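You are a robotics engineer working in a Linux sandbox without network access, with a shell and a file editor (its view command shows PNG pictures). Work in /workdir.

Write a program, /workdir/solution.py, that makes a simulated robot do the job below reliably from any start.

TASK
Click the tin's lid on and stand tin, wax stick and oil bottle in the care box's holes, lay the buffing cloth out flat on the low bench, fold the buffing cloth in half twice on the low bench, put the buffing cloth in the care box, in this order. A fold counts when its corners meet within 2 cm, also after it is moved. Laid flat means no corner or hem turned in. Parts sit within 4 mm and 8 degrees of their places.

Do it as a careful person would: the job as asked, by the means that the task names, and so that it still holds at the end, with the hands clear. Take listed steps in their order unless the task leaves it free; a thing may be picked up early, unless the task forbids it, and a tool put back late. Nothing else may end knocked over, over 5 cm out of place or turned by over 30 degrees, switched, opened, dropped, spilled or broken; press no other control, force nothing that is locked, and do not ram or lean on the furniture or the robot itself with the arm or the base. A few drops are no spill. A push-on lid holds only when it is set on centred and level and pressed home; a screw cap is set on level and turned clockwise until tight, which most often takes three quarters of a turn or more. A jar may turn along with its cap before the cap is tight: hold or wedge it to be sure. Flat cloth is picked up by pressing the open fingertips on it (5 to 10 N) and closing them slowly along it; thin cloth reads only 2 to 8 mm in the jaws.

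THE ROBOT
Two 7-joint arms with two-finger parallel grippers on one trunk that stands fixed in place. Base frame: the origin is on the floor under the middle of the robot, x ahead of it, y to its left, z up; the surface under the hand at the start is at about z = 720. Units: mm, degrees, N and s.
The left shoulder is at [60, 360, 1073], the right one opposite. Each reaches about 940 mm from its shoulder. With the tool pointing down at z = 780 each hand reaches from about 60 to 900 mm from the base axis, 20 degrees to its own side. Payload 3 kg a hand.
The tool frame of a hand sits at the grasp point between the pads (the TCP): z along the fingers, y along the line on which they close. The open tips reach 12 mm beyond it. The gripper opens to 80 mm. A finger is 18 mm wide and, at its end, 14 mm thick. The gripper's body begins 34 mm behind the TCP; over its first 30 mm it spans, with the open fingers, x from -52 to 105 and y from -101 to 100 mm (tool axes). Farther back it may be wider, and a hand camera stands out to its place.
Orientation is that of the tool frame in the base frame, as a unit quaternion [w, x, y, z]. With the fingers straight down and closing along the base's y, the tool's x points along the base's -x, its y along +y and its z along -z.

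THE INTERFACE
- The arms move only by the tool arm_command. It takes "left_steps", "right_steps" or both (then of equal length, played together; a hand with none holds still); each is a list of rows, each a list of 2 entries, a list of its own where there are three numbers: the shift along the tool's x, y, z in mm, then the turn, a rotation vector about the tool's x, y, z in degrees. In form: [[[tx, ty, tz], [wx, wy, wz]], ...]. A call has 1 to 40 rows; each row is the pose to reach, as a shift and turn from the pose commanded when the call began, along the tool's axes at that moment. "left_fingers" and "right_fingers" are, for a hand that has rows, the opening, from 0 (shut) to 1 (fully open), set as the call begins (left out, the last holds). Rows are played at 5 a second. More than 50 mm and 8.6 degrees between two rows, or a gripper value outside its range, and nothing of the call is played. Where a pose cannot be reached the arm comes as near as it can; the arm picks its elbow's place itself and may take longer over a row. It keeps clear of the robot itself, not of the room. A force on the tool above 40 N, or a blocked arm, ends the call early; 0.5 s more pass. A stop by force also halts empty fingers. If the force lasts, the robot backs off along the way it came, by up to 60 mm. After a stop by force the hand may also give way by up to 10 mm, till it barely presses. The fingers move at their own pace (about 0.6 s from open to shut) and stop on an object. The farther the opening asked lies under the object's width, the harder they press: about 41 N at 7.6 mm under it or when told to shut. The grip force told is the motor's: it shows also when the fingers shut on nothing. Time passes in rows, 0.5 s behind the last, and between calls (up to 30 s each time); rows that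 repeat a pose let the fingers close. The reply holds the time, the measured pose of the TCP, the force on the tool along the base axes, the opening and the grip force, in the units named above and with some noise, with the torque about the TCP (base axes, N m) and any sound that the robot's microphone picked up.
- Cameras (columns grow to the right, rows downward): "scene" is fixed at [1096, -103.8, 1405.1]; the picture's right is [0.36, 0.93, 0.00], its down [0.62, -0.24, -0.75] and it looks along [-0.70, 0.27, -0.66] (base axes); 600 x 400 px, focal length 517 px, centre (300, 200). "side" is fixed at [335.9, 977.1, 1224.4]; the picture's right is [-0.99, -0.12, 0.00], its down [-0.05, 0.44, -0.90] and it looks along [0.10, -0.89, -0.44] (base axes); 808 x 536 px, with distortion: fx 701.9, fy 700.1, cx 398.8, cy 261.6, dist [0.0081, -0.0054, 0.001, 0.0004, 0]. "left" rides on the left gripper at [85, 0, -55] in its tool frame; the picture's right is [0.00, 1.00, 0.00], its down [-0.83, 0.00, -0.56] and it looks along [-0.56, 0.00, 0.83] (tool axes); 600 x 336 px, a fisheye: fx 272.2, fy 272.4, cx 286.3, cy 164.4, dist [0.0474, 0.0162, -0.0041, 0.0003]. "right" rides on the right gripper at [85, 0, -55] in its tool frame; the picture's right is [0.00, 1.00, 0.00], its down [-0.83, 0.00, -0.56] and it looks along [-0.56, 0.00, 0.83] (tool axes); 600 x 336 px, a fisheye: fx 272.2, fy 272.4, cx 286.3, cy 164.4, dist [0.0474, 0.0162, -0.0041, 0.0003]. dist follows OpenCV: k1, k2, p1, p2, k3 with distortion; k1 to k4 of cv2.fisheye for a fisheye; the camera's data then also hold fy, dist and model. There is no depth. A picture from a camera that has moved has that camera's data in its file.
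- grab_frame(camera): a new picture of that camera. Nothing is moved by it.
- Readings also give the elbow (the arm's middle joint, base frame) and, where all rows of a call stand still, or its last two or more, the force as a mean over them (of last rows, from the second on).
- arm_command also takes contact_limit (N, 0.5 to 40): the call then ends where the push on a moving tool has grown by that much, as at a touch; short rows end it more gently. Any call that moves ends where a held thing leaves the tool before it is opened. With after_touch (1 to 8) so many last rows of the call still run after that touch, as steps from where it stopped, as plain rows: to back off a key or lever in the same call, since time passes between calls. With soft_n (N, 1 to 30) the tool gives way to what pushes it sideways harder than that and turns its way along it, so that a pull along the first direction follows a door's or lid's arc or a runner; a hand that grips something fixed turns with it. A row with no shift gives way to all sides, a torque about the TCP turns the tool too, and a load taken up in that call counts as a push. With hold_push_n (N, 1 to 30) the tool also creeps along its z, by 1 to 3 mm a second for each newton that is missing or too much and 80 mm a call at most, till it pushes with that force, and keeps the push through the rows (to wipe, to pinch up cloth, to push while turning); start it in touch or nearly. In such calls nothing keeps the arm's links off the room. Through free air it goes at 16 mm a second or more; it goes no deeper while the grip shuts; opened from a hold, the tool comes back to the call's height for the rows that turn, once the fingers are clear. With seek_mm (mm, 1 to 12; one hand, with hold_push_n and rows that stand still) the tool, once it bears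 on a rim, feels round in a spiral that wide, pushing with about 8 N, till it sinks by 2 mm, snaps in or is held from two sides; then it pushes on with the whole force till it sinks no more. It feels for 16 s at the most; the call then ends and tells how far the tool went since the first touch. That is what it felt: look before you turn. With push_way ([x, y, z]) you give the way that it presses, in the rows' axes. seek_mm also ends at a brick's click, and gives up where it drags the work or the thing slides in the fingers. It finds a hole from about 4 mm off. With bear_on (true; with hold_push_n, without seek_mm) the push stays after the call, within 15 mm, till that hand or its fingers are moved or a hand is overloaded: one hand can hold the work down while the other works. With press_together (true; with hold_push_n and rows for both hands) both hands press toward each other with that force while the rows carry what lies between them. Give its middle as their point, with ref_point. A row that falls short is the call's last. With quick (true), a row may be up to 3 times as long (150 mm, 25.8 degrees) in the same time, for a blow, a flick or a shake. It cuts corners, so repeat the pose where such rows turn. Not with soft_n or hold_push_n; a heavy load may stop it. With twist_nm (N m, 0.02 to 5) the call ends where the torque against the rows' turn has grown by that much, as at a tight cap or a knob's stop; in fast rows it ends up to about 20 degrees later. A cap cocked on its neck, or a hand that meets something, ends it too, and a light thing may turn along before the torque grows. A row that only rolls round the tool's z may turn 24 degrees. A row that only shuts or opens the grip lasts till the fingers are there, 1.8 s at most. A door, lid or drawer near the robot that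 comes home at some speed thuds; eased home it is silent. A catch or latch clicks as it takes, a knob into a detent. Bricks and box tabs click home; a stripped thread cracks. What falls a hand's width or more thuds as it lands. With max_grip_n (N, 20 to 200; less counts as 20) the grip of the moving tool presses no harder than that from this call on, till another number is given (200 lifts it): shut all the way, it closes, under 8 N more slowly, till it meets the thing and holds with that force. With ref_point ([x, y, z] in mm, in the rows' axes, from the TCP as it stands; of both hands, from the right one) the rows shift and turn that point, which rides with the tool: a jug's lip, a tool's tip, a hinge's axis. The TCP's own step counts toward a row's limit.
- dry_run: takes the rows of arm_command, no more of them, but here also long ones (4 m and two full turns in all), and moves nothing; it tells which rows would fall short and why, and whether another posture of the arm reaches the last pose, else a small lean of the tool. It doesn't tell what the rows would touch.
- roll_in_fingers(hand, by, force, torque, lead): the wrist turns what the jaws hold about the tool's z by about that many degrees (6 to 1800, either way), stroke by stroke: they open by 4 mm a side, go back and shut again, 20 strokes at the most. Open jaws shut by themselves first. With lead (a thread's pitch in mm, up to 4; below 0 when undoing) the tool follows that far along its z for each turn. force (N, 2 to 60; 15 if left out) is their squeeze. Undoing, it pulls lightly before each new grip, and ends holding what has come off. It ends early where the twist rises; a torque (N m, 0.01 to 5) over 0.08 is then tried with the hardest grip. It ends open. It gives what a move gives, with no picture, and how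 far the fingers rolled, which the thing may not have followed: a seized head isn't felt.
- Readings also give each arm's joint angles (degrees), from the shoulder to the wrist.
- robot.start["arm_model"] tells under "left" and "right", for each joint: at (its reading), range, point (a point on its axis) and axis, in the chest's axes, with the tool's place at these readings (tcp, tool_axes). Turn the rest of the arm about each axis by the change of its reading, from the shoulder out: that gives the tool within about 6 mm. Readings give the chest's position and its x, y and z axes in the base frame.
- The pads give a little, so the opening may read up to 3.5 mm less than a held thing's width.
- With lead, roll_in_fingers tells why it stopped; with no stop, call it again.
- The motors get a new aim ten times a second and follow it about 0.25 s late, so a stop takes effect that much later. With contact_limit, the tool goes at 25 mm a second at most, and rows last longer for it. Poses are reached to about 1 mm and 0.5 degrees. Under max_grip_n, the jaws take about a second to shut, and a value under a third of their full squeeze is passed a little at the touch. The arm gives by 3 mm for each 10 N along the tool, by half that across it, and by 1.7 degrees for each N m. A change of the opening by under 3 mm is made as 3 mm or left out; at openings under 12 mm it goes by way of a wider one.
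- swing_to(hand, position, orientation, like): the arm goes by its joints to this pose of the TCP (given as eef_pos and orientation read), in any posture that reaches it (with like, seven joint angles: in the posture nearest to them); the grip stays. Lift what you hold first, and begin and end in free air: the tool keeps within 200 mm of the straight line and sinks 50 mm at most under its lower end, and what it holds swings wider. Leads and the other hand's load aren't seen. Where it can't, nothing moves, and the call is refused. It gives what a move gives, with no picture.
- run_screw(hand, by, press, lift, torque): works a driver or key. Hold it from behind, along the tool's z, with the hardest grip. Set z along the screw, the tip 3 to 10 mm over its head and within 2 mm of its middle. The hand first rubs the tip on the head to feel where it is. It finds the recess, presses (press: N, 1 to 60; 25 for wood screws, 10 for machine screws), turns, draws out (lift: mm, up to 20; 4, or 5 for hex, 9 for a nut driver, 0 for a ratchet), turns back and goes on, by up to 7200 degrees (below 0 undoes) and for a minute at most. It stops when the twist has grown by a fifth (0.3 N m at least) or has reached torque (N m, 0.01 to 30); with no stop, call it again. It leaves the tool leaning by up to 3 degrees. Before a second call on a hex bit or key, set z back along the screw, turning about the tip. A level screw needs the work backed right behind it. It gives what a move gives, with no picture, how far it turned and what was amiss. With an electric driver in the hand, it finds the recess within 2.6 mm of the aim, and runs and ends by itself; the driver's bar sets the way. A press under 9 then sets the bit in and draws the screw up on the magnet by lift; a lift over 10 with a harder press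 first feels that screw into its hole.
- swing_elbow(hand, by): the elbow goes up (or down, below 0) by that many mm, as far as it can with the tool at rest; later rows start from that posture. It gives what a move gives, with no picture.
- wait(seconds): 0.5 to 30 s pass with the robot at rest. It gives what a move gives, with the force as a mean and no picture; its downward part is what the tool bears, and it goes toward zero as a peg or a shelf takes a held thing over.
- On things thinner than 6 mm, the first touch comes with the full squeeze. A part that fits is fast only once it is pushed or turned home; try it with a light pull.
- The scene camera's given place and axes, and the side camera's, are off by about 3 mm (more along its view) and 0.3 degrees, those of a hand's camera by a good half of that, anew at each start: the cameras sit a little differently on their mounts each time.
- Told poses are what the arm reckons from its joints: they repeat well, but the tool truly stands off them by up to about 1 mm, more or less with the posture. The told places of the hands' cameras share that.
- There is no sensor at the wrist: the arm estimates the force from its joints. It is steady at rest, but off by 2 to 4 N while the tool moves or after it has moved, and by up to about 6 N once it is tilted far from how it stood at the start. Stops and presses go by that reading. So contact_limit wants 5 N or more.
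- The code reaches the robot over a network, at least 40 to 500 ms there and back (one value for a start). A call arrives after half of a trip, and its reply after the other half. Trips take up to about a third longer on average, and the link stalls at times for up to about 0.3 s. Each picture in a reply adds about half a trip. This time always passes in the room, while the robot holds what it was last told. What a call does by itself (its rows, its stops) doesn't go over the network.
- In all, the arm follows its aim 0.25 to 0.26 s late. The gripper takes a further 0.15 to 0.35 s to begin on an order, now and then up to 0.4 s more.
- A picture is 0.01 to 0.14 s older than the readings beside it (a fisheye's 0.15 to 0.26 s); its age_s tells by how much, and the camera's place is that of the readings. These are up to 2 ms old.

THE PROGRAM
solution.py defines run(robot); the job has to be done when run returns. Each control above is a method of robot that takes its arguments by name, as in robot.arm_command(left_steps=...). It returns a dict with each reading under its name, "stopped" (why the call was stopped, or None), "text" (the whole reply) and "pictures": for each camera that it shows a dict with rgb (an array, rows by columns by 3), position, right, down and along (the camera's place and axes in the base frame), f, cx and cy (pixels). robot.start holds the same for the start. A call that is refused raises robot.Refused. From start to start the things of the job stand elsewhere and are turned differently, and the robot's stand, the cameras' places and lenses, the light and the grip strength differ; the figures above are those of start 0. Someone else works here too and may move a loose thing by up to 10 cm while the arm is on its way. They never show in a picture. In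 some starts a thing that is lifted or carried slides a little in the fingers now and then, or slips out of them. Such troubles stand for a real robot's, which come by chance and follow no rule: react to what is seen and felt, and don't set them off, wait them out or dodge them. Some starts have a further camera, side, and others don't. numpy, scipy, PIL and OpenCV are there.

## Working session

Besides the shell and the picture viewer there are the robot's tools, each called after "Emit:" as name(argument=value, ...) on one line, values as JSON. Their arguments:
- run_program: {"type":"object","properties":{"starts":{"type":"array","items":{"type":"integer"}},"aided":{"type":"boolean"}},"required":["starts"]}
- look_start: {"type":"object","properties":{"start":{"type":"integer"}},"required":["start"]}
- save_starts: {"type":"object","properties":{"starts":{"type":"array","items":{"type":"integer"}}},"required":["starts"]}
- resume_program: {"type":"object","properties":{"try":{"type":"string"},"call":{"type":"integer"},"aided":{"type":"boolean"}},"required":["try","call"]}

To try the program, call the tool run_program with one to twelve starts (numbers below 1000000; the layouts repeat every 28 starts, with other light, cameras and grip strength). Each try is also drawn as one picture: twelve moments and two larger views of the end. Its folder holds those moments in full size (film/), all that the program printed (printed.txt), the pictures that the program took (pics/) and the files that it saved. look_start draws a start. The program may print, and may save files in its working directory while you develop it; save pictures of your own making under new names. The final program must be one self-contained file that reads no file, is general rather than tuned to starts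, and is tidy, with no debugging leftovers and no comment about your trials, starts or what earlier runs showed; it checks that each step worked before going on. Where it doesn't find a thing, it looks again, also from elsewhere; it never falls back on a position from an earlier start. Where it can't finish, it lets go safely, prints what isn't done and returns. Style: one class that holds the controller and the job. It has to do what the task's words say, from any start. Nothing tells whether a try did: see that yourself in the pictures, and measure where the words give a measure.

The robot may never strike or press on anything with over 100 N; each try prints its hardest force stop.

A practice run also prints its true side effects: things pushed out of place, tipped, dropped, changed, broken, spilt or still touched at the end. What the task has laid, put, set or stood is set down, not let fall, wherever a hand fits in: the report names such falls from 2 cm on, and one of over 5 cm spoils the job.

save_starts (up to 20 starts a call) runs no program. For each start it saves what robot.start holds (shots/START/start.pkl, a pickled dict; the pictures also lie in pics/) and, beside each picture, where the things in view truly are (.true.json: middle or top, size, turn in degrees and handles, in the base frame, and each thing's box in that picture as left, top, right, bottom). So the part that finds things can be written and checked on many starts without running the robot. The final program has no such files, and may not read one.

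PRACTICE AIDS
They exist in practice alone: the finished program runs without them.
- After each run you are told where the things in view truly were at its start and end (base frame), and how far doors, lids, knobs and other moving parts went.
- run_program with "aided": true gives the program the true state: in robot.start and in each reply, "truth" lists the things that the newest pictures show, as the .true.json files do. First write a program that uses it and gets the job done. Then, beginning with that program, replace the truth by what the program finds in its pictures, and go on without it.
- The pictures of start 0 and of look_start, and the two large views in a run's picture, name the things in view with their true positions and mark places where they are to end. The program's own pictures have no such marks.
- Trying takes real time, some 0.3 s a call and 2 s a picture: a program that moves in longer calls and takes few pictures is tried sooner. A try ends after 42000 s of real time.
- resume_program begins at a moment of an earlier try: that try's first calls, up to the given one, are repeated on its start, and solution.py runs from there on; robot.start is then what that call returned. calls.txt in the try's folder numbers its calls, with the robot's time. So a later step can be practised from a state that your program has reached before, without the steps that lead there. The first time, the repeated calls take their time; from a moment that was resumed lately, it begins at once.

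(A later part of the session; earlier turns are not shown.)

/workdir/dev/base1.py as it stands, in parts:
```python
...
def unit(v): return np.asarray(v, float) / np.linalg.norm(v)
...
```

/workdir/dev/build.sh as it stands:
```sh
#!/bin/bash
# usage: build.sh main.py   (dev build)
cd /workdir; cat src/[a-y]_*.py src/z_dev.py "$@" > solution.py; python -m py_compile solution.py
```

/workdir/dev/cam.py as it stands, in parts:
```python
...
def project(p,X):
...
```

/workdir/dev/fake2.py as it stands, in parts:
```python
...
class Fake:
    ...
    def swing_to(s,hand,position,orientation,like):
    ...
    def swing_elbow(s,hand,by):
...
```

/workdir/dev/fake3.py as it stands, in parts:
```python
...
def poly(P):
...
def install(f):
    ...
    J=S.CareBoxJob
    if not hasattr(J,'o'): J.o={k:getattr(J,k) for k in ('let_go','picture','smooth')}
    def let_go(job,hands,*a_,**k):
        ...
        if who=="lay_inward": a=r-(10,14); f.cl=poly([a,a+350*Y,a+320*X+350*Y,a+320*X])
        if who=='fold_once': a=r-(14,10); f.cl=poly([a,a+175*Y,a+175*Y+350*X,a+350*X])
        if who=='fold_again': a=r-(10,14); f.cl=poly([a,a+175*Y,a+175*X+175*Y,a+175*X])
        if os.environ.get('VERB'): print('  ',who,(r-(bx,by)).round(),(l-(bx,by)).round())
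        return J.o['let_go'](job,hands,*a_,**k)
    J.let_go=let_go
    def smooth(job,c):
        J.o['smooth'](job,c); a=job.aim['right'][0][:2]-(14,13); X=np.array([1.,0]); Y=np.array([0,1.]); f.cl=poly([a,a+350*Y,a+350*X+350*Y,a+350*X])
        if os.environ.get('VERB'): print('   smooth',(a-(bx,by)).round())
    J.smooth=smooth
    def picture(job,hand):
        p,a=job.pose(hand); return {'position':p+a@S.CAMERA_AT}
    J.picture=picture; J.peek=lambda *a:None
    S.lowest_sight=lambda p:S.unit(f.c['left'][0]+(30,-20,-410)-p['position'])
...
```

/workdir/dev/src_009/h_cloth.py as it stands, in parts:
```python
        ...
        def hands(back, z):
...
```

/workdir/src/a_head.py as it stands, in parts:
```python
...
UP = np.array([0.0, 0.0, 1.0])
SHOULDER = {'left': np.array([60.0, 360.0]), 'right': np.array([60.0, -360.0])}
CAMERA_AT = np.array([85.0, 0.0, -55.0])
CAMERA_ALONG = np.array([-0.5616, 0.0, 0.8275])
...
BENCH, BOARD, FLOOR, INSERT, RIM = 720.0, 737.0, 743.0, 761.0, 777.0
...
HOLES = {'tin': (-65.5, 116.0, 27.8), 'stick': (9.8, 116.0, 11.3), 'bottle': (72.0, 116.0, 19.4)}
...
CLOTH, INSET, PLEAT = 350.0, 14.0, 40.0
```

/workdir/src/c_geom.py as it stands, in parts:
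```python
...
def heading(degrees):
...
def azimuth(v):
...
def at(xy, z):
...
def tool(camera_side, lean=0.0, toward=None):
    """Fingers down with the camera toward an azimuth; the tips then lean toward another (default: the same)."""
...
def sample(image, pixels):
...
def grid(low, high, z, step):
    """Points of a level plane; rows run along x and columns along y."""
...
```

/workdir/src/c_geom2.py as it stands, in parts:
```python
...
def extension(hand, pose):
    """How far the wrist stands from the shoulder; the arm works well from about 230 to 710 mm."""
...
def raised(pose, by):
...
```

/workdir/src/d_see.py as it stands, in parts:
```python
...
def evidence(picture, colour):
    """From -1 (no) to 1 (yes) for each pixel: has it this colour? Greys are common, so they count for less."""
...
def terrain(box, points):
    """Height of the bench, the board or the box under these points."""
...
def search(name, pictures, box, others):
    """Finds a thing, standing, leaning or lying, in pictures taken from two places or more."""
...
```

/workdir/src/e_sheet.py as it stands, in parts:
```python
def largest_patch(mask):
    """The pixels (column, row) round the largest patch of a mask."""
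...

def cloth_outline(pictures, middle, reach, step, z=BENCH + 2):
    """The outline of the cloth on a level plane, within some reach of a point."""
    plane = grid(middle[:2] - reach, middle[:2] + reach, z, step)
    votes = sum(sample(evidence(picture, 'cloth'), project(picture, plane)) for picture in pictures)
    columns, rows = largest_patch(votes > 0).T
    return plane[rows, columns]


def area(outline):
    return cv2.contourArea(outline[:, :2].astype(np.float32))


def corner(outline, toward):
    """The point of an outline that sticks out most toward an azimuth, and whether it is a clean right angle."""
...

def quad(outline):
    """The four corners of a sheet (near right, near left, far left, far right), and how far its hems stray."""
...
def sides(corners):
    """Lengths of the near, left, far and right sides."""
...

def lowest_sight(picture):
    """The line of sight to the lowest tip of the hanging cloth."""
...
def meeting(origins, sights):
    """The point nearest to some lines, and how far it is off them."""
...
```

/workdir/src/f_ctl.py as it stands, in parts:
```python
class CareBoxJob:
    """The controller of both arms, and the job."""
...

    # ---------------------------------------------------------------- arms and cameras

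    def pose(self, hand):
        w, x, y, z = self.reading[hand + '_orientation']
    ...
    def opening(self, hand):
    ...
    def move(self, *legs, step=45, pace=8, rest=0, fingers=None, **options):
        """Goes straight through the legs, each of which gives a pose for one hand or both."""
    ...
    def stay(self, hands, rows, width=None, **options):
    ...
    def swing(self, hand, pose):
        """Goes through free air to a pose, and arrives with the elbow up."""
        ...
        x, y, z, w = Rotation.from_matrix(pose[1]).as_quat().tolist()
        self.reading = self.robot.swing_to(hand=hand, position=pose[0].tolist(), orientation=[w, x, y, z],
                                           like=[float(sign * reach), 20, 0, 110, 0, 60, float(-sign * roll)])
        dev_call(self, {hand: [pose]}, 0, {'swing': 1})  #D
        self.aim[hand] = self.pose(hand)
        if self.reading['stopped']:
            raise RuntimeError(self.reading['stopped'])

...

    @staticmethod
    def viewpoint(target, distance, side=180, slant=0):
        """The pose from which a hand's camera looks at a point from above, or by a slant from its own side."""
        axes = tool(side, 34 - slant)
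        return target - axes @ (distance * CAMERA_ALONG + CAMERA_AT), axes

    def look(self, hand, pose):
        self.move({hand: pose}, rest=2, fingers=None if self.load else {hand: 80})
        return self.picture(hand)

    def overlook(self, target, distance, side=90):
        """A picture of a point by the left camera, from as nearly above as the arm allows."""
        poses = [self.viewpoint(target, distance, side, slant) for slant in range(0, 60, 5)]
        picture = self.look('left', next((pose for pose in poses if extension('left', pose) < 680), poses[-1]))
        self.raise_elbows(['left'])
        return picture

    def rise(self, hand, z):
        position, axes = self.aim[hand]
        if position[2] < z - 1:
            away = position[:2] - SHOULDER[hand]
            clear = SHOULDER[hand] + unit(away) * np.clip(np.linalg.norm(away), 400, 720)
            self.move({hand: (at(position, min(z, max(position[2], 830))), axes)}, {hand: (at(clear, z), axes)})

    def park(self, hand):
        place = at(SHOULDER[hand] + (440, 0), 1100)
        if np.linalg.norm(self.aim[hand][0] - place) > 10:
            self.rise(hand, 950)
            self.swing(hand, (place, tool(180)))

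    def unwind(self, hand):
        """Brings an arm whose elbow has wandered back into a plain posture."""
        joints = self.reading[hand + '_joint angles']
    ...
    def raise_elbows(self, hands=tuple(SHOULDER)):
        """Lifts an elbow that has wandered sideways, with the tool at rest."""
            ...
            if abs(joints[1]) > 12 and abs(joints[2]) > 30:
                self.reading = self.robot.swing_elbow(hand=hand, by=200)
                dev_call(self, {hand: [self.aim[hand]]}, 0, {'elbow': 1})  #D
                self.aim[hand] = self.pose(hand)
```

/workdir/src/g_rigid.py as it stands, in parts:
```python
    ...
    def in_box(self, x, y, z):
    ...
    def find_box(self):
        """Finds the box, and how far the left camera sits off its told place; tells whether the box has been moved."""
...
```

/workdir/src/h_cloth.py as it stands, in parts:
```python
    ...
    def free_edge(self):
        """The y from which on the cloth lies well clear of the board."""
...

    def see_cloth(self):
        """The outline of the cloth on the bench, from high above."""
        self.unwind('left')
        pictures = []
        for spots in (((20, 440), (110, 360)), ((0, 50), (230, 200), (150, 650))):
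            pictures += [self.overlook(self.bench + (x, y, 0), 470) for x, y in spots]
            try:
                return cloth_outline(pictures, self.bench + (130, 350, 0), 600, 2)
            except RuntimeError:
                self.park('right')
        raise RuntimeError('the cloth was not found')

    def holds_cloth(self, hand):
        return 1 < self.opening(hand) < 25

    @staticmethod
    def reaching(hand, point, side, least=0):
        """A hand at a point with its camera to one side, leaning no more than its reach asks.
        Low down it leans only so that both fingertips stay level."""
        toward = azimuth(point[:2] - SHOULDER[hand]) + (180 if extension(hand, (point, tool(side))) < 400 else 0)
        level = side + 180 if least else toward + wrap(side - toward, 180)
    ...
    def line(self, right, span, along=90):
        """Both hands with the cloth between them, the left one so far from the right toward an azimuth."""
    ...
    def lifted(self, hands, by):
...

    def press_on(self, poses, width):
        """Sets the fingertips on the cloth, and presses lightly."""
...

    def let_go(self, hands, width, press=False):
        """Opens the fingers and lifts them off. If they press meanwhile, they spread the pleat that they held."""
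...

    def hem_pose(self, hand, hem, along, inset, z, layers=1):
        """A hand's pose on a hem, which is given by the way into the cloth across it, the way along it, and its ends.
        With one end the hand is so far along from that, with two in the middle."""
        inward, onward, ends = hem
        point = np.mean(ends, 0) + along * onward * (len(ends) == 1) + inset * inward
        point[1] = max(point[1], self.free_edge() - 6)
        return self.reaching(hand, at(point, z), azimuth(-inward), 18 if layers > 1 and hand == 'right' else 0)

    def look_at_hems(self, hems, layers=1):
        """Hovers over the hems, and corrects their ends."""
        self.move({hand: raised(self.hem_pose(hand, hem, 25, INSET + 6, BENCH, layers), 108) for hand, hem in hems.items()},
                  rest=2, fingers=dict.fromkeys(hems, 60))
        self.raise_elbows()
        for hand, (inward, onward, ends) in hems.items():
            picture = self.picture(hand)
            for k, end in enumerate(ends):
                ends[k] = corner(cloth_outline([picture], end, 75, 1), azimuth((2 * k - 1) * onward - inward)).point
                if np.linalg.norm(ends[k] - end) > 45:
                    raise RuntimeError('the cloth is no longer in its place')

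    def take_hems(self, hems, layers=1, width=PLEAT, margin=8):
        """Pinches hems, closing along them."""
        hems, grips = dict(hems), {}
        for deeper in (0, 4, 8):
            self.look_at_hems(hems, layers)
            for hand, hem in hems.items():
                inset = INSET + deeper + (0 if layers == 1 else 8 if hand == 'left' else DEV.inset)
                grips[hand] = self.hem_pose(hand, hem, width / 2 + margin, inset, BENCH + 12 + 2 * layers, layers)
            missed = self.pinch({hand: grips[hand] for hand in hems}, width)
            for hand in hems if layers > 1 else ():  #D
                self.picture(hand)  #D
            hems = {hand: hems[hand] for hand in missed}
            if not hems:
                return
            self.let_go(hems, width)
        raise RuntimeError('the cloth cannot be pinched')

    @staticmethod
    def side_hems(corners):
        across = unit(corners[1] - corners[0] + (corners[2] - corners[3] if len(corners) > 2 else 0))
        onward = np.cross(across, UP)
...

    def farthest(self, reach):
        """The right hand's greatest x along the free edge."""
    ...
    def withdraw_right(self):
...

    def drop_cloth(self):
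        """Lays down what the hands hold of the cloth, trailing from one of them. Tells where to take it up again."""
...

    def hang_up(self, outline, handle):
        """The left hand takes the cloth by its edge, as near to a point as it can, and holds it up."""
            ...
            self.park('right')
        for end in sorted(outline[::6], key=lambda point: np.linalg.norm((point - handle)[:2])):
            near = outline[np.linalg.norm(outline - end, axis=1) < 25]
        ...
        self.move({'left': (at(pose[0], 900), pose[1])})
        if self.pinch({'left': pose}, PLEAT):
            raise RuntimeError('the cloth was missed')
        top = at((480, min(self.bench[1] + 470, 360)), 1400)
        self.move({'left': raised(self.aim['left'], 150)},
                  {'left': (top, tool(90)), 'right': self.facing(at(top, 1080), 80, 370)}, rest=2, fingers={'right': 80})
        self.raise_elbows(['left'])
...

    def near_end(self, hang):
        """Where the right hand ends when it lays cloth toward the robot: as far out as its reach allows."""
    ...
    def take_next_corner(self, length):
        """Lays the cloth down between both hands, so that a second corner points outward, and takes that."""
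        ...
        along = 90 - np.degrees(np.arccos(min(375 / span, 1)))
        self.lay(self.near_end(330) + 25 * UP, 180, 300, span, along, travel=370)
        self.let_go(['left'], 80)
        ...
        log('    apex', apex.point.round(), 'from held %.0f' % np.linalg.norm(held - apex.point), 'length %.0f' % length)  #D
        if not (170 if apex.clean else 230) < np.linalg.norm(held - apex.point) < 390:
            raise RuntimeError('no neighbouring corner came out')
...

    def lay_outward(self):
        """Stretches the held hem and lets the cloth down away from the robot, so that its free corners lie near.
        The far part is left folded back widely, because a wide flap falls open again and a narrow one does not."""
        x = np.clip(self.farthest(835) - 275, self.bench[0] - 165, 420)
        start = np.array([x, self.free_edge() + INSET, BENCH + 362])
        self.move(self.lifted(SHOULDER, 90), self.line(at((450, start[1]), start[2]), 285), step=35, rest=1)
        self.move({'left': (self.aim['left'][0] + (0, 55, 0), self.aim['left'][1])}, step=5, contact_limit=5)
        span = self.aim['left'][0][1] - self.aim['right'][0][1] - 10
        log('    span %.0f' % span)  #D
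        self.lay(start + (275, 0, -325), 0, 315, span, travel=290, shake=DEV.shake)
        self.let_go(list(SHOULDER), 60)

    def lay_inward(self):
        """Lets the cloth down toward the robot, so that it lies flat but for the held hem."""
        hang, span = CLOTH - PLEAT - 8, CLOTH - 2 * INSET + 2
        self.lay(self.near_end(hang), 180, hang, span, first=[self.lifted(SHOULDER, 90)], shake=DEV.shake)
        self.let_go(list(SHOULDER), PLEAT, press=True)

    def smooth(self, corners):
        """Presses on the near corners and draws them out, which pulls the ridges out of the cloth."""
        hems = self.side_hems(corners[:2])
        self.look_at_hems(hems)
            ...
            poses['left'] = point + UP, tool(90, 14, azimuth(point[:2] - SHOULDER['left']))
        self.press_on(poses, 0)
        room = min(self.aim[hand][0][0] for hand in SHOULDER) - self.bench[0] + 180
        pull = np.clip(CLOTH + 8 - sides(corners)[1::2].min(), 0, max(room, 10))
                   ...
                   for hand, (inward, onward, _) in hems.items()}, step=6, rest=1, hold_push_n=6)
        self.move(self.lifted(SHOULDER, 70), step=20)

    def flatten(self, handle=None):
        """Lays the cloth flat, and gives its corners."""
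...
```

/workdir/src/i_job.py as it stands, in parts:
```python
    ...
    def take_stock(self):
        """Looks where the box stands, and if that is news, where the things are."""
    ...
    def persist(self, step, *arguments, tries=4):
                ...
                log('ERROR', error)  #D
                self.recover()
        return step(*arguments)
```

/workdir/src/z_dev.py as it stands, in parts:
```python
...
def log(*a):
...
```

```bash
cd /workdir; cp -r src src_bak_020; python - <<'EOF'
import re
def sub(path, old, new, count=1):
    s=open(path).read(); assert old in s, (path, old[:60]); open(path,'w').write(s.replace(old,new,count))
def between(path, a, b, new):
    s=open(path).read(); i=s.index(a); j=s.index(b,i) if b else len(s); open(path,'w').write(s[:i]+new+s[j:])

open('src/a_head.py','a').write('''
# The way down for a cloth folded in four, steep so that its plies land together: height over the end, distance to it.
STEEP = np.array([(166, 165), (143, 147), (127, 108), (81, 80), (31, 35), (11, 5), (0, 0)], float)

# After so many seconds the cloth is not begun anew.
PATIENCE = 4200
''')

E='src/e_sheet.py'
between(E,'def cloth_outline','def area','''def cloth_outline(pictures, middle, reach, step, z=BENCH + 2):
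    """The outline of the cloth on a level plane, within some reach of a point. Later pictures count for more."""
    plane = grid(middle[:2] - reach, middle[:2] + reach, z, step)
    votes = sum(3 ** k * sample(evidence(picture, 'cloth'), project(picture, plane)) for k, picture in enumerate(pictures))
    columns, rows = largest_patch(votes > 0).T
    return plane[rows, columns]


''')
sub(E,'def quad(','''def corner_spread(outline, toward):
    """How far apart the corners of the plies lie; they make steps where the outline sticks out toward an azimuth."""
    tip = outline[np.argmax(outline @ heading(toward))]
    near = outline[np.linalg.norm(outline - tip, axis=1) < 45]
    first, last = (near[np.argmax(near @ heading(toward + side))] for side in (-31, 31))
    return np.linalg.norm(first - last)


def quad(''')
sub(E,'def lowest_sight','''def taut(hang, travel):
    """The way down that keeps a hanging cloth taut, level at first and steep at last: height over the end, distance to it."""
    return [(t * (hang + 15), t * t * travel) for t in np.linspace(1, 0, 7)]


def lowest_sight''')

F='src/f_ctl.py'
between(F,"        self.reading = self.robot.swing_to","        dev_call(self, {hand: [pose]}","""        try:
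            self.reading = self.robot.swing_to(hand=hand, position=pose[0].tolist(), orientation=[w, x, y, z],
                                               like=[float(sign * reach), 20, 0, 110, 0, 60, float(-sign * roll)])
        except self.robot.Refused as refusal:
            raise RuntimeError(str(refusal)) from refusal
""")
between(F,"    def overlook","    def rise",'''    def overlook(self, target, distance, side=90, hand='left'):
        """A picture of a point from as nearly above as the arm allows."""
        poses = [self.viewpoint(target, distance, side, slant) for slant in range(0, 60, 5)]
        picture = self.look(hand, next((pose for pose in poses if extension(hand, pose) < 680), poses[-1]))
        self.raise_elbows([hand])
        return picture

''')
between(F,"    def park","    def unwind",'''    def park(self, hand):
        place = at(SHOULDER[hand] + (440, 0), 1100)
        if np.linalg.norm(self.aim[hand][0] - place) > 10:
            if not self.attempt(self.rise, hand, 950) and self.aim[hand][0][2] < 880:
                self.move({hand: raised(self.aim[hand], 890 - self.aim[hand][0][2])})
            self.swing(hand, (place, tool(180)))

''')
sub(F,"""                self.reading = self.robot.swing_elbow(hand=hand, by=200)
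""","""                try:
                    self.reading = self.robot.swing_elbow(hand=hand, by=200)
                except self.robot.Refused:
                    continue
""")
sub(F,"    def pose(self, hand):",'''    @staticmethod
    def attempt(step, *arguments, **options):
        """Does a step if it can; tells whether it could."""
        try:
            step(*arguments, **options)
        except RuntimeError as error:
            log('ERROR (attempt)', step.__name__, error)  #D
            return False
        return True

    def pose(self, hand):''')

H='src/h_cloth.py'
between(H,"    def see_cloth","    def holds_cloth",'''    def see_cloth(self):
        """The outline of the cloth, from high above it."""
        self.unwind('left')
        pictures = []
        for x, y in ((70, 410), (0, 50), (230, 200), (150, 650)):
            pictures.append(self.overlook(self.bench + (x, y, 0), 470))
            try:
                middle = cloth_outline(pictures, self.bench + (130, 350, 0), 600, 3).mean(0)
                break
            except RuntimeError:
                self.park('right')
        else:
            raise RuntimeError('the cloth was not found')
        if middle[1] < self.bench[1] + 330:
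            self.park('right')
        middle[2] = terrain(self.box, middle) + 2
        pictures.append(self.overlook(middle - (0, 40, 0), 470))
        return cloth_outline(pictures, middle, 420, 1, middle[2])

''')
between(H,"    def press_on","    def let_go",'''    def press_on(self, poses, width, push=8):
        """Sets the fingertips on the cloth, and presses lightly."""
        self.move({hand: raised(pose, 42) for hand, pose in poses.items()},
                  {hand: raised(pose, 3) for hand, pose in poses.items()}, step=30, fingers=dict.fromkeys(poses, width))
        self.stay(poses, 6, hold_push_n=push)

    def pinch(self, poses, width, push=8):
        """Presses the open fingertips on the cloth and shuts them; gives the hands that then hold nothing."""
        self.press_on(poses, width, push)
        if self.stay(poses, 2, 0, hold_push_n=push):
            self.stay(poses, 2, 0, hold_push_n=push)
        self.move(self.lifted(poses, 18), step=9, fingers=dict.fromkeys(poses, 0))
        log('    pinched', width, [self.opening(hand) for hand in poses])  #D
        return [hand for hand in poses if not self.holds_cloth(hand)]

''')
between(H,"    def hem_pose","    def farthest",'''    def hem_pose(self, hand, hem, along, inset, z, layers=1):
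        """A hand's pose so far along a hem and inside it. The hem is given by the way into the cloth across it,
        the way along it, and one end or both: from that end, or from the middle."""
        inward, onward, ends = hem
        point = np.mean(ends, 0) + along * onward + inset * inward
        point[1] = max(point[1], self.free_edge() - 8)
        return self.reaching(hand, at(point, z), azimuth(-inward), 18 if layers > 1 and hand == 'right' else 0)

    def look_at_hems(self, hems, layers=1):
        """Hovers over the hems, and corrects their ends."""
        self.move({hand: raised(self.hem_pose(hand, hem, 25 * (len(hem[2]) == 1), INSET + 6, BENCH, layers), 108)
                   for hand, hem in hems.items()}, rest=2, fingers=dict.fromkeys(hems, 60))
        self.raise_elbows()
        for hand, (inward, onward, ends) in hems.items():
            picture = self.picture(hand)
            for k, end in enumerate(ends):
                ends[k] = corner(cloth_outline([picture], end, 75, 1), azimuth((2 * k - 1) * onward - inward)).point
                if np.linalg.norm(ends[k] - end) > 45:
                    raise RuntimeError('the cloth is no longer in its place')

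    def take_hems(self, hems, along=PLEAT / 2 + 8, width=PLEAT, layers=1):
        """Pinches hems, closing along them. Several plies are taken at the very edge, so that they cannot fan out."""
        insets = dict.fromkeys(hems, INSET) if layers == 1 else {'left': DEV.inset, 'right': 9}
        for deeper in (0, 4, 8):
            self.look_at_hems(hems, layers)
            grips = {hand: self.hem_pose(hand, hem, along, insets[hand] + deeper, BENCH + 12 + 2 * layers, layers)
                     for hand, hem in hems.items()}
            missed = self.pinch(grips, width, 8 if layers == 1 else DEV.push)
            for hand in hems if layers > 1 else ():  #D
                self.picture(hand)  #D
            hems = {hand: hems[hand] for hand in missed}
            if not hems:
                return
            self.let_go(hems, width)
        raise RuntimeError('the cloth cannot be pinched')

    @staticmethod
    def side_hems(corners):
        across = unit(corners[1] - corners[0] + (corners[2] - corners[3] if len(corners) > 2 else 0))
        onward = np.cross(across, UP)
        return {'right': (across, onward, list(corners[::3])), 'left': (-across, onward, list(corners[1:3]))}

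    def take_sides(self, corners, *how):
        """Both hands pinch the cloth's sides: next to the near corners, or in the middle if all four are given.
        Tells how far apart they hold it, and toward which azimuth."""
        self.take_hems(self.side_hems(corners), *how)
        tips = {hand: position + 6 * axes[:, 2] for hand, (position, axes) in self.aim.items()}
        return np.linalg.norm(tips['left'] - tips['right']), azimuth(tips['left'] - tips['right'])

    def lay(self, end, way, path, span, along=90, first=()):
        """Lets the hanging cloth down so that it trails flat behind the hands, which go toward an azimuth
        till the right one is at the given end."""
        legs = []
        for above, before in path:
            point = end + above * UP - before * heading(way)
            inward = heading(way) * np.sign((SHOULDER['right'] - point[:2]) @ heading(way)[:2])
            reach = np.interp(point[2], (760, 850, 950), (835, 885, 912))
            back = next((d for d in range(0, 400, 3)
                         if np.linalg.norm((point + d * inward)[:2] - SHOULDER['right']) < reach), 0)
            legs.append(self.line(point + back * inward, span, along))
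        self.raise_elbows(['left'])
        self.move(*first, legs[0], step=35, rest=2)
        if not all(self.holds_cloth(hand) for hand in SHOULDER):
            raise RuntimeError('the cloth has slipped out')
        self.raise_elbows()
        self.move(*legs[1:], step=25)

''')
between(H,"    def drop_cloth","    # ------",'''    def trail_cloth(self, hand):
        """Lays the cloth down trailing from one hand; tells where to take it up again."""
        other = 'left' if hand == 'right' else 'right'
        position = self.aim[hand][0]
        self.move({hand: self.reaching(hand, at(position, max(position[2], 980)), azimuth(self.aim[hand][1][:, 0])),
                   other: self.aim[other]}, fingers={other: 80})
        self.raise_elbows()
        if hand == 'right':
            self.move({'left': (at(SHOULDER['left'] + (400, 330), 1150), tool(120))})
        else:
            self.withdraw_right()
        y = self.free_edge() + (40 if hand == 'right' else 170)
        near, far = self.near_end(400)[0], self.farthest(880) - 30
        self.move(*({hand: self.reaching(hand, at((x, y), z), 270 if hand == 'right' else 90)}
                    for x, z in ((far - 60, 1170), (far, 1080), (near + 60, 920), (near, BENCH + 40))), step=35)
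        self.let_go([hand], 60)
        return at((near, y), BENCH) + 140 * heading(35)

    def drop_cloth(self):
        """After a step with the cloth has failed: lays down what is held of it, and frees the hands.
        May tell where to take it up again."""
        handle = None
        try:
            self.stay(SHOULDER, 2)
            hand = next((hand for hand in ('right', 'left') if self.holds_cloth(hand)), None)
            if hand and max(position[2] for position, _ in self.aim.values()) > RIM + 20:
                handle = self.trail_cloth(hand)
            elif min(position[2] for position, _ in self.aim.values()) < RIM + 20:
                self.let_go(list(SHOULDER), 24)
            self.withdraw_right()
        except RuntimeError as error:
            log('ERROR (drop)', error)  #D
            self.free_hands()
        return handle

    def free_hands(self):
        """Lowers what is held, lets go and parks both arms, whatever has gone wrong."""
        for hand in SHOULDER:
            if self.holds_cloth(hand) and self.aim[hand][0][2] > RIM + 20:
                self.attempt(self.move, {hand: (at(self.aim[hand][0], RIM), self.aim[hand][1])}, contact_limit=8)
            self.attempt(self.stay, [hand], 2, 60)
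        for hand in ('right', 'left') * 2:
            self.attempt(self.park, hand)

''')
sub(H,"outline[::6]","outline[::12]")
sub(H,"self.pinch({'left': pose}, PLEAT)","self.pinch({'left': pose}, width)")
sub(H,"def hang_up(self, outline, handle):","def hang_up(self, outline, handle, width):")
sub(H,"top = at((480, min(self.bench[1] + 470, 360)), 1400)","top = at((480, 350), 1400)")
sub(H,"self.facing(at(top, 1080), 80, 370)","self.facing(at(top, 1080), 370)")
between(H,"    @staticmethod\n    def facing","    def near_end",'''    @staticmethod
    def facing(point, distance):
        """The pose from which the right camera looks level at a point, toward the left."""
        axes = tool(275, 56, 95)
        return point - axes @ (distance * CAMERA_ALONG + CAMERA_AT), axes

    def catch_lowest_corner(self):
        """The right hand takes the lowest tip of the hanging cloth, which is a corner; tells how low it hung."""
        top, picture = self.aim['left'][0], self.picture('right')
        sight = lowest_sight(picture)
        tip = picture['position'] + sight * np.linalg.norm((top - picture['position'])[:2]) / np.linalg.norm(sight[:2])
        lift = np.clip(985 - tip[2], -120, 60)
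        tip = tip + lift * UP
        self.move({'left': raised(self.aim['left'], lift), 'right': self.facing(tip, 250)}, rest=2)
        for _ in range(3):
            pictures = [self.look('right', self.facing(tip + (x, 0, 0), 250)) for x in (0, -90, 90)]
            origins, sights = np.array([p['position'] for p in pictures]), np.array([lowest_sight(p) for p in pictures])
            tip, miss = meeting(origins, sights)
            tip[2] = (origins + sights * np.einsum('ij,ij->i', tip - origins, sights)[:, None])[:, 2].min()
            log('    tip', tip.round(), 'miss %.1f' % miss, dev_tip(tip))  #D
            if np.linalg.norm((tip - top)[:2]) > 160 or tip[2] < 900:
                break
            grip, axes = tip + 13 * UP + 3 * heading(90), tool(270, 90, 90)
            self.move({'right': (grip - 110 * heading(90), axes)}, {'right': (grip, axes)}, step=30)
            self.stay(['right'], 3, 0)
            if self.holds_cloth('right'):
                return np.linalg.norm(self.aim['left'][0] - grip)
            self.move({'right': (grip - 130 * heading(90), axes)}, fingers={'right': 80})
        raise RuntimeError('the lowest corner of the cloth was not caught')

''')
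sub(H,"self.lay(self.near_end(330) + 25 * UP, 180, 300, span, along, travel=370)","self.lay(self.near_end(330) + 25 * UP, 180, taut(300, 370), span, along)")
sub(H,"(170 if apex.clean else 230)","(190 if apex.clean else 220)")
between(H,"    def lay_outward","    def smooth",'''    def lay_outward(self):
        """Stretches the held hem and lets the cloth down away from the robot, so that its free corners lie near.
        The far part is left folded back widely, because a wide flap falls open again and a narrow one does not."""
        y = self.free_edge() + INSET + 6
        span = np.clip(np.linalg.norm(self.aim['left'][0] - self.aim['right'][0]) - 15, 240, 285)
        self.move(self.lifted(SHOULDER, 50), self.line(at((460, y), 850), span), step=35)
        self.raise_elbows(['left'])
        self.move(self.line(at((460, y), BENCH + 362), span), step=35, rest=1)
        self.move({'left': (self.aim['left'][0] + (0, 340 - span, 0), self.aim['left'][1])}, step=5, contact_limit=5)
        span = self.aim['left'][0][1] - self.aim['right'][0][1] - 10
        log('    span %.0f' % span)  #D
        self.lay(np.array([np.clip(self.farthest(835), self.bench[0] + 110, 695), y, BENCH + 37]), 0, taut(315, 290), span)
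        self.let_go(list(SHOULDER), 60)

    def lay_inward(self):
        """Lets the cloth down toward the robot, so that it lies flat but for the held hem."""
        hang, span = CLOTH - PLEAT - 8, CLOTH - 2 * INSET + 2
        self.lay(self.near_end(hang), 180, taut(hang, hang + 45), span, first=[self.lifted(SHOULDER, 90)])
        self.let_go(list(SHOULDER), PLEAT, press=True)

''')
sub(H,"        self.press_on(poses, 0)\n","        self.stay(SHOULDER, 2, 0)\n        self.press_on(poses, 0)\n")
between(H,"        self.move(self.lifted(SHOULDER, 70), step=20)\n\n    def flatten",None,'''        self.move(self.lifted(SHOULDER, 15), step=15)
        self.let_go(list(SHOULDER), 30)

    def flatten(self, handle):
        """Lays the cloth flat, and gives its corners. Each round improves on the last, or begins anew by hanging it up."""
        done = []
        while self.reading['clock'] < PATIENCE:
            outline = self.see_cloth()
            corners, stray = quad(outline)
            shortest, share = sides(corners).min(), area(outline) / CLOTH ** 2
            log('  sheet area %.2f' % share, sides(corners).round(), 'stray %.0f' % stray, done[-1:], dev_cloth())  #D
            smoothed = done[-3:].count('smooth')
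            if shortest > (343 if smoothed < 2 else 337) and stray < 8:
                return corners
            DEV.enough()  #D
            right, left = corner(outline, 225), corner(outline, 135)
            near = left.point - right.point
            width = np.linalg.norm(near) * (share > 0.5 and abs(azimuth(near) - 90) < 25)
            try:
                if shortest > 290 and stray < 25 and smoothed < 3 and done[-1:] != ['out']:
                    done.append('smooth')
                    self.smooth(corners)
                elif done[-1:] == ['out'] and right.clean and left.clean and 334 < width < 364:
                    self.take_sides([right.point, left.point])
                    done.append('in')
                    self.lay_inward()
                elif 235 < width < 375 and done.count('out') < 3 + done.count('in') // 2:
                    self.take_sides([right.point, left.point])
                    done.append('out')
                    self.lay_outward()
                else:
                    folded = share < 0.35 and shortest > 140 and stray < 22
                    if folded:
                        handle = corners[2] + 110 * unit(corners[3] - corners[2])
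                    elif done:
                        handle = left.point - 140 * unit(near) if left.clean else right.point + 140 * unit(near)
                    done = []
                    self.hang_up(outline, outline.mean(0) if handle is None else handle, 30 if folded else DEV.first)
                    self.take_next_corner(self.catch_lowest_corner())
                    self.lay_outward()
                    done = ['out']
                self.withdraw_right()
            except RuntimeError as error:
                log('ERROR', error)  #D
                handle = self.drop_cloth()
                done = done + ['out'] * (done[-1:] == ['out']) if handle is None else []
        raise RuntimeError('the cloth does not come to lie flat')

    # ---------------------------------------------------------------- folding the cloth and putting it in

    def tip_over(self, way):
        """Opens the fingers on the standing crease, and sweeps it over toward an azimuth."""
        self.stay(SHOULDER, 2, 24)
        self.move(*({hand: (position + far * heading(way) + high * UP, axes) for hand, (position, axes) in self.aim.items()}
                    for far, high in ((10, 10), (32, 12))), step=8)
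        self.move(self.lifted(SHOULDER, 60), step=20)
        self.withdraw_right()

    def see_folded(self, middle, length, hand='left'):
        """The corners of the folded cloth, which has to be of the given length and half its own width."""
        side = 90 if hand == 'left' else 270
        picture = self.overlook(middle - 30 * heading(side), 240 + length / 2, side, hand)
        corners, stray = quad(cloth_outline([picture], middle, 320, 1, middle[2]))
        log('  == folded', length, sides(corners).round(), 'stray %.0f' % stray, dev_cloth())  #D
        if abs(sides(corners) - (CLOTH / 2, length) * 2).max() > 28 or stray > 25:
            raise RuntimeError('the cloth is not folded evenly')
        return corners

    def see_quartered(self, middle, hand='left'):
        """The corners of the cloth folded in four; its own corners, which lie far left, have to meet."""
        corners = self.see_folded(middle, CLOTH / 2, hand)
        picture = self.overlook(corners[2], 200, 90 if hand == 'left' else 270, hand)
        outline = cloth_outline([picture], corners[2], 70, 0.5, middle[2])
        spread = corner_spread(outline, azimuth(corners[2] - corners[0]))
        log('  == spread %.1f' % spread, dev_rel())  #D
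        if spread > DEV.spread:
            raise RuntimeError('the corners of the cloth do not meet')
        return corners

    def fold_once(self, corners):
        """Lifts the flat cloth by its middle line, and lays it down doubled, lengthwise away from the robot."""
        span, along = CLOTH - 2 * INSET + 2, self.take_sides(corners, -1.5)[1]
        middle = (self.aim['left'][0] + self.aim['right'][0]) / 2
        first = [self.line(at(middle - span / 2 * heading(a), z), span, a)
                 for a, z in ((along, 830), (along, 935), (60, 935), (30, 935))]
        end = np.array([360, self.free_edge() + 26, BENCH + 21])
        self.lay(end, 270, taut(155, 200), span, 0, first)
        self.tip_over(270)
        return self.see_folded(at(end + (span / 2, 68, 0), BENCH + 3), CLOTH)

    def fold_again(self, corners):
        """Lifts the halved cloth by its middle, and lays it down with the new crease toward the robot."""
        span, along = self.take_sides(corners, 2, DEV.w2, 2)
        log('    fold grip', dev_rel())  #D
        first = [self.line(at(self.aim['right'][0], z), span, along) for z in (830, 945)]
        end = np.array([np.clip(self.farthest(890) - 175, 440, 520), self.free_edge() + INSET, BENCH + 25])
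        self.lay(end, 180, STEEP * (1, 1.06), span, first=first)
        self.tip_over(180)
        return self.see_quartered(at(end + (68, span / 2, 0), BENCH + 4))

    def put_in_box(self, corners):
        """Takes the folded cloth by its last crease, and lets it down flat into the box."""
        self.find_box()
        self.unwind('left')
        self.move({'left': self.reaching('left', at(corners[1], 950), 90), 'right': (at((430, self.bench[1] - 20), 1020), tool(260))})
        span, along = self.take_sides(corners[:2], DEV.w3 / 2 - 4, DEV.w3, 4)
        log('    spine grip', dev_rel())  #D
        end, yaw = self.in_box(-77, -42 - span / 2, FLOOR + 25), azimuth(self.box.axes[:, 0])
        first = [self.line(at(self.aim['right'][0] + (x, 0, 0), z), span, along) for x, z in ((40, 830), (60, 1025))]
        first.append(self.line(at(end + STEEP[0, 1] * heading(yaw), 1025), span, yaw + 90))
        self.lay(end, yaw + 180, STEEP, span, yaw + 90, first)
        self.let_go(list(SHOULDER), 22)
        self.move(self.lifted(SHOULDER, 70))
        self.move({'left': (at((500, self.bench[1] + 450), 1050), tool(110))})
        self.unwind('right')
        self.see_quartered(self.in_box(0, -39, FLOOR + 4), 'right')

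    def pack_cloth(self):
        """Lays the cloth flat, folds it twice and puts it in; begins anew if one of these did not come out right."""
        handle = None
        while True:
            try:
                corners = self.flatten(handle)
                log('  == flat'); DEV.vary()  #D
                return self.put_in_box(self.fold_again(self.fold_once(corners)))
            except RuntimeError as error:
                log('ERROR', error)  #D
                handle = self.drop_cloth()
                if self.reading['clock'] > PATIENCE:
                    raise
''')
sub('src/i_job.py',"                self.recover()\n","                self.attempt(self.recover)\n")
open('src/z_dev.py','a').write('''def dev_rel():
    t = true('cloth')
    if not t: return 'unseen'
    K = np.array(t['own_corners'], float); o = np.argsort(K[:, 2], kind='stable')
    return 'TRUE spread %.0f / %.0f' % tuple(max(np.linalg.norm((a - b)[:n]) for a in K for b in K) for n in (2, 3)) + ' %s top %d' % ((K - (*K[0, :2], 720)).round().astype(int).tolist(), t['top_z'])
def dev_tip(tip):
    t = true('cloth')
    if not t: return ''
    K = np.array(t['own_corners'], float); d = K - tip
    return 'true %s z %s' % (d[np.argmin(np.linalg.norm(d, axis=1))].round().astype(int).tolist(), np.sort(d[:, 2]).astype(int).tolist())
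''')
EOF
cat > dev/c5.py <<'EOF'

def run(robot):
    import os, re
    m = re.search(r'start(\d+)', os.getcwd()); v = int(m.group(1)) if m else int(os.environ.get('V', 0))
    k = STARTS.index(v) if v in STARTS else v
    DEV.k = k - 5; DEV.spread = 32; DEV.first = (32, 40)[k % 2]
    def vary():
        DEV.k += 5; j = DEV.k
        DEV.push = (8, 12)[j % 2]; DEV.inset = (11, 15)[j // 2 % 2]; DEV.w2 = (46, 50, 43)[j % 3]; DEV.w3 = (36, 44)[j // 4 % 2]
        log('  == variant', {k: x for k, x in vars(DEV).items() if k in ('push', 'inset', 'w2', 'w3', 'first')})
    def enough():
        if job.reading['clock'] > LIMIT: raise TimeoutError('time')
    DEV.enough, DEV.vary = enough, vary
    job = CareBoxJob(robot)
    try:
        job.take_stock()
        if not os.environ.get('NORIGID'):
            job.persist(job.close_tin)
            for name in HOLES: job.persist(job.stow, name)
    except Exception as e:
        log('FATAL', traceback.format_exc()[-500:])
        job.load = None; job.recover()
    DEV.cloth = 1
    try:
        for _ in range(int(os.environ.get('ROUNDS', 9))):
            job.pack_cloth(); log('  == boxed')
            job.park('right')
            picture = job.look('left', (job.in_box(5, 116, INSERT + 150), tool(145))); keep = dict(job.things)
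            for name in HOLES: job.attempt(job.confirm, name, picture)
            job.things = keep
    except TimeoutError:
        log('FATAL time')
    except Exception as e:
        log('FATAL', traceback.format_exc()[-600:])
    job.free_hands()
STARTS = [168, 170, 171, 172, 173, 175, 177, 179, 180, 185, 188, 191]
LIMIT = 950
EOF
python - <<'EOF'
s=open('/workdir/dev/fake3.py').read()
s=s.replace("('let_go','picture','smooth')","('let_go','picture','smooth','tip_over')")
s=s.replace("""        if who=='fold_once': a=r-(14,10); f.cl=poly([a,a+175*Y,a+175*Y+350*X,a+350*X])
        if who=='fold_again': a=r-(10,14); f.cl=poly([a,a+175*Y,a+175*X+175*Y,a+175*X])
""","""        if who=='put_in_box': a=r-(20,10); f.cl=poly([a,a+175*Y,a+175*X+175*Y,a+175*X])
""")
s=s.replace("    J.let_go=let_go\n","""    J.let_go=let_go
    def tip_over(job,way):
        r=job.aim['right'][0][:2]; X=np.array([1.,0]); Y=np.array([0,1.])
        if way==270: a=r-(14,20); f.cl=poly([a,a+175*Y,a+175*Y+350*X,a+350*X])
        else: a=r-(20,10); f.cl=poly([a,a+175*Y,a+175*X+175*Y,a+175*X])
        J.o['tip_over'](job,way)
    J.tip_over=tip_over
""")
s=s.replace("; J.peek=lambda *a:None","")
open('/workdir/dev/fake3.py','w').write(s)
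EOF
dev/build.sh dev/c5.py; mkdir -p dev/tmp dev/tmp2; (ROUNDS=2 V=1 timeout 550 python dev/fake3.py 9 17 > dev/f1.txt 2>&1 &  T=/workdir/dev/tmp2 ROUNDS=2 V=2 timeout 550 python dev/fake3.py 5 2 > dev/f2.txt 2>&1; wait); cut -c1-220 dev/f1.txt dev/f2.txt | head -60
```

```text
9 [450.  20.   0.] t 670 {'stick': [10, 116, 774], 'bottle': [72, 116, 789], 'tin': [-66, 116, 760]} dry fails 0
17 [ 500. -180.    0.] t 650 {'stick': [10, 116, 774], 'bottle': [72, 116, 789], 'tin': [-65, 116, 760]} dry fails 0
5 [ 450. -180.    0.] t 627 {'stick': [10, 116, 774], 'bottle': [72, 116, 789], 'tin': [-66, 116, 760]} dry fails 0
2 [500.  20.   0.] t 674 {'stick': [10, 116, 774], 'bottle': [72, 116, 789], 'tin': [-66, 116, 760]} dry fails 0
```

```bash
cd /workdir && ls && ls runs | tail -5 && wc -l src/*.py solution.py && cat dev/c5.py
```

```text
__pycache__
dev
pics
runs
shots
solution.py
src
src_bak_014
src_bak_015
src_bak_020
start0
016_start146
017_start146
018_start146
019_start146
020_start146
    46 src/a_head.py
     4 src/b_colours.py
    56 src/c_geom.py
    54 src/c_geom2.py
   247 src/d_see.py
    80 src/e_sheet.py
   173 src/f_ctl.py
   340 src/g_rigid.py
   447 src/h_cloth.py
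    33 src/i_job.py
    47 src/z_dev.py
  1564 solution.py
  3091 total

def run(robot):
    import os, re
    m = re.search(r'start(\d+)', os.getcwd()); v = int(m.group(1)) if m else int(os.environ.get('V', 0))
    k = STARTS.index(v) if v in STARTS else v
    DEV.k = k - 5; DEV.spread = 32; DEV.first = (32, 40)[k % 2]
    def vary():
        DEV.k += 5; j = DEV.k
        DEV.push = (8, 12)[j % 2]; DEV.inset = (11, 15)[j // 2 % 2]; DEV.w2 = (46, 50, 43)[j % 3]; DEV.w3 = (36, 44)[j // 4 % 2]
        log('  == variant', {k: x for k, x in vars(DEV).items() if k in ('push', 'inset', 'w2', 'w3', 'first')})
    def enough():
        if job.reading['clock'] > LIMIT: raise TimeoutError('time')
    DEV.enough, DEV.vary = enough, vary
    job = CareBoxJob(robot)
    try:
        job.take_stock()
        if not os.environ.get('NORIGID'):
            job.persist(job.close_tin)
            for name in HOLES: job.persist(job.stow, name)
    except Exception as e:
        log('FATAL', traceback.format_exc()[-500:])
        job.load = None; job.recover()
    DEV.cloth = 1
    try:
        for _ in range(int(os.environ.get('ROUNDS', 9))):
            job.pack_cloth(); log('  == boxed')
            job.park('right')
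            picture = job.look('left', (job.in_box(5, 116, INSERT + 150), tool(145))); keep = dict(job.things)
            for name in HOLES: job.attempt(job.confirm, name, picture)
            job.things = keep
    except TimeoutError:
        log('FATAL time')
    except Exception as e:
        log('FATAL', traceback.format_exc()[-600:])
    job.free_hands()
STARTS = [168, 170, 171, 172, 173, 175, 177, 179, 180, 185, 188, 191]
LIMIT = 950
```

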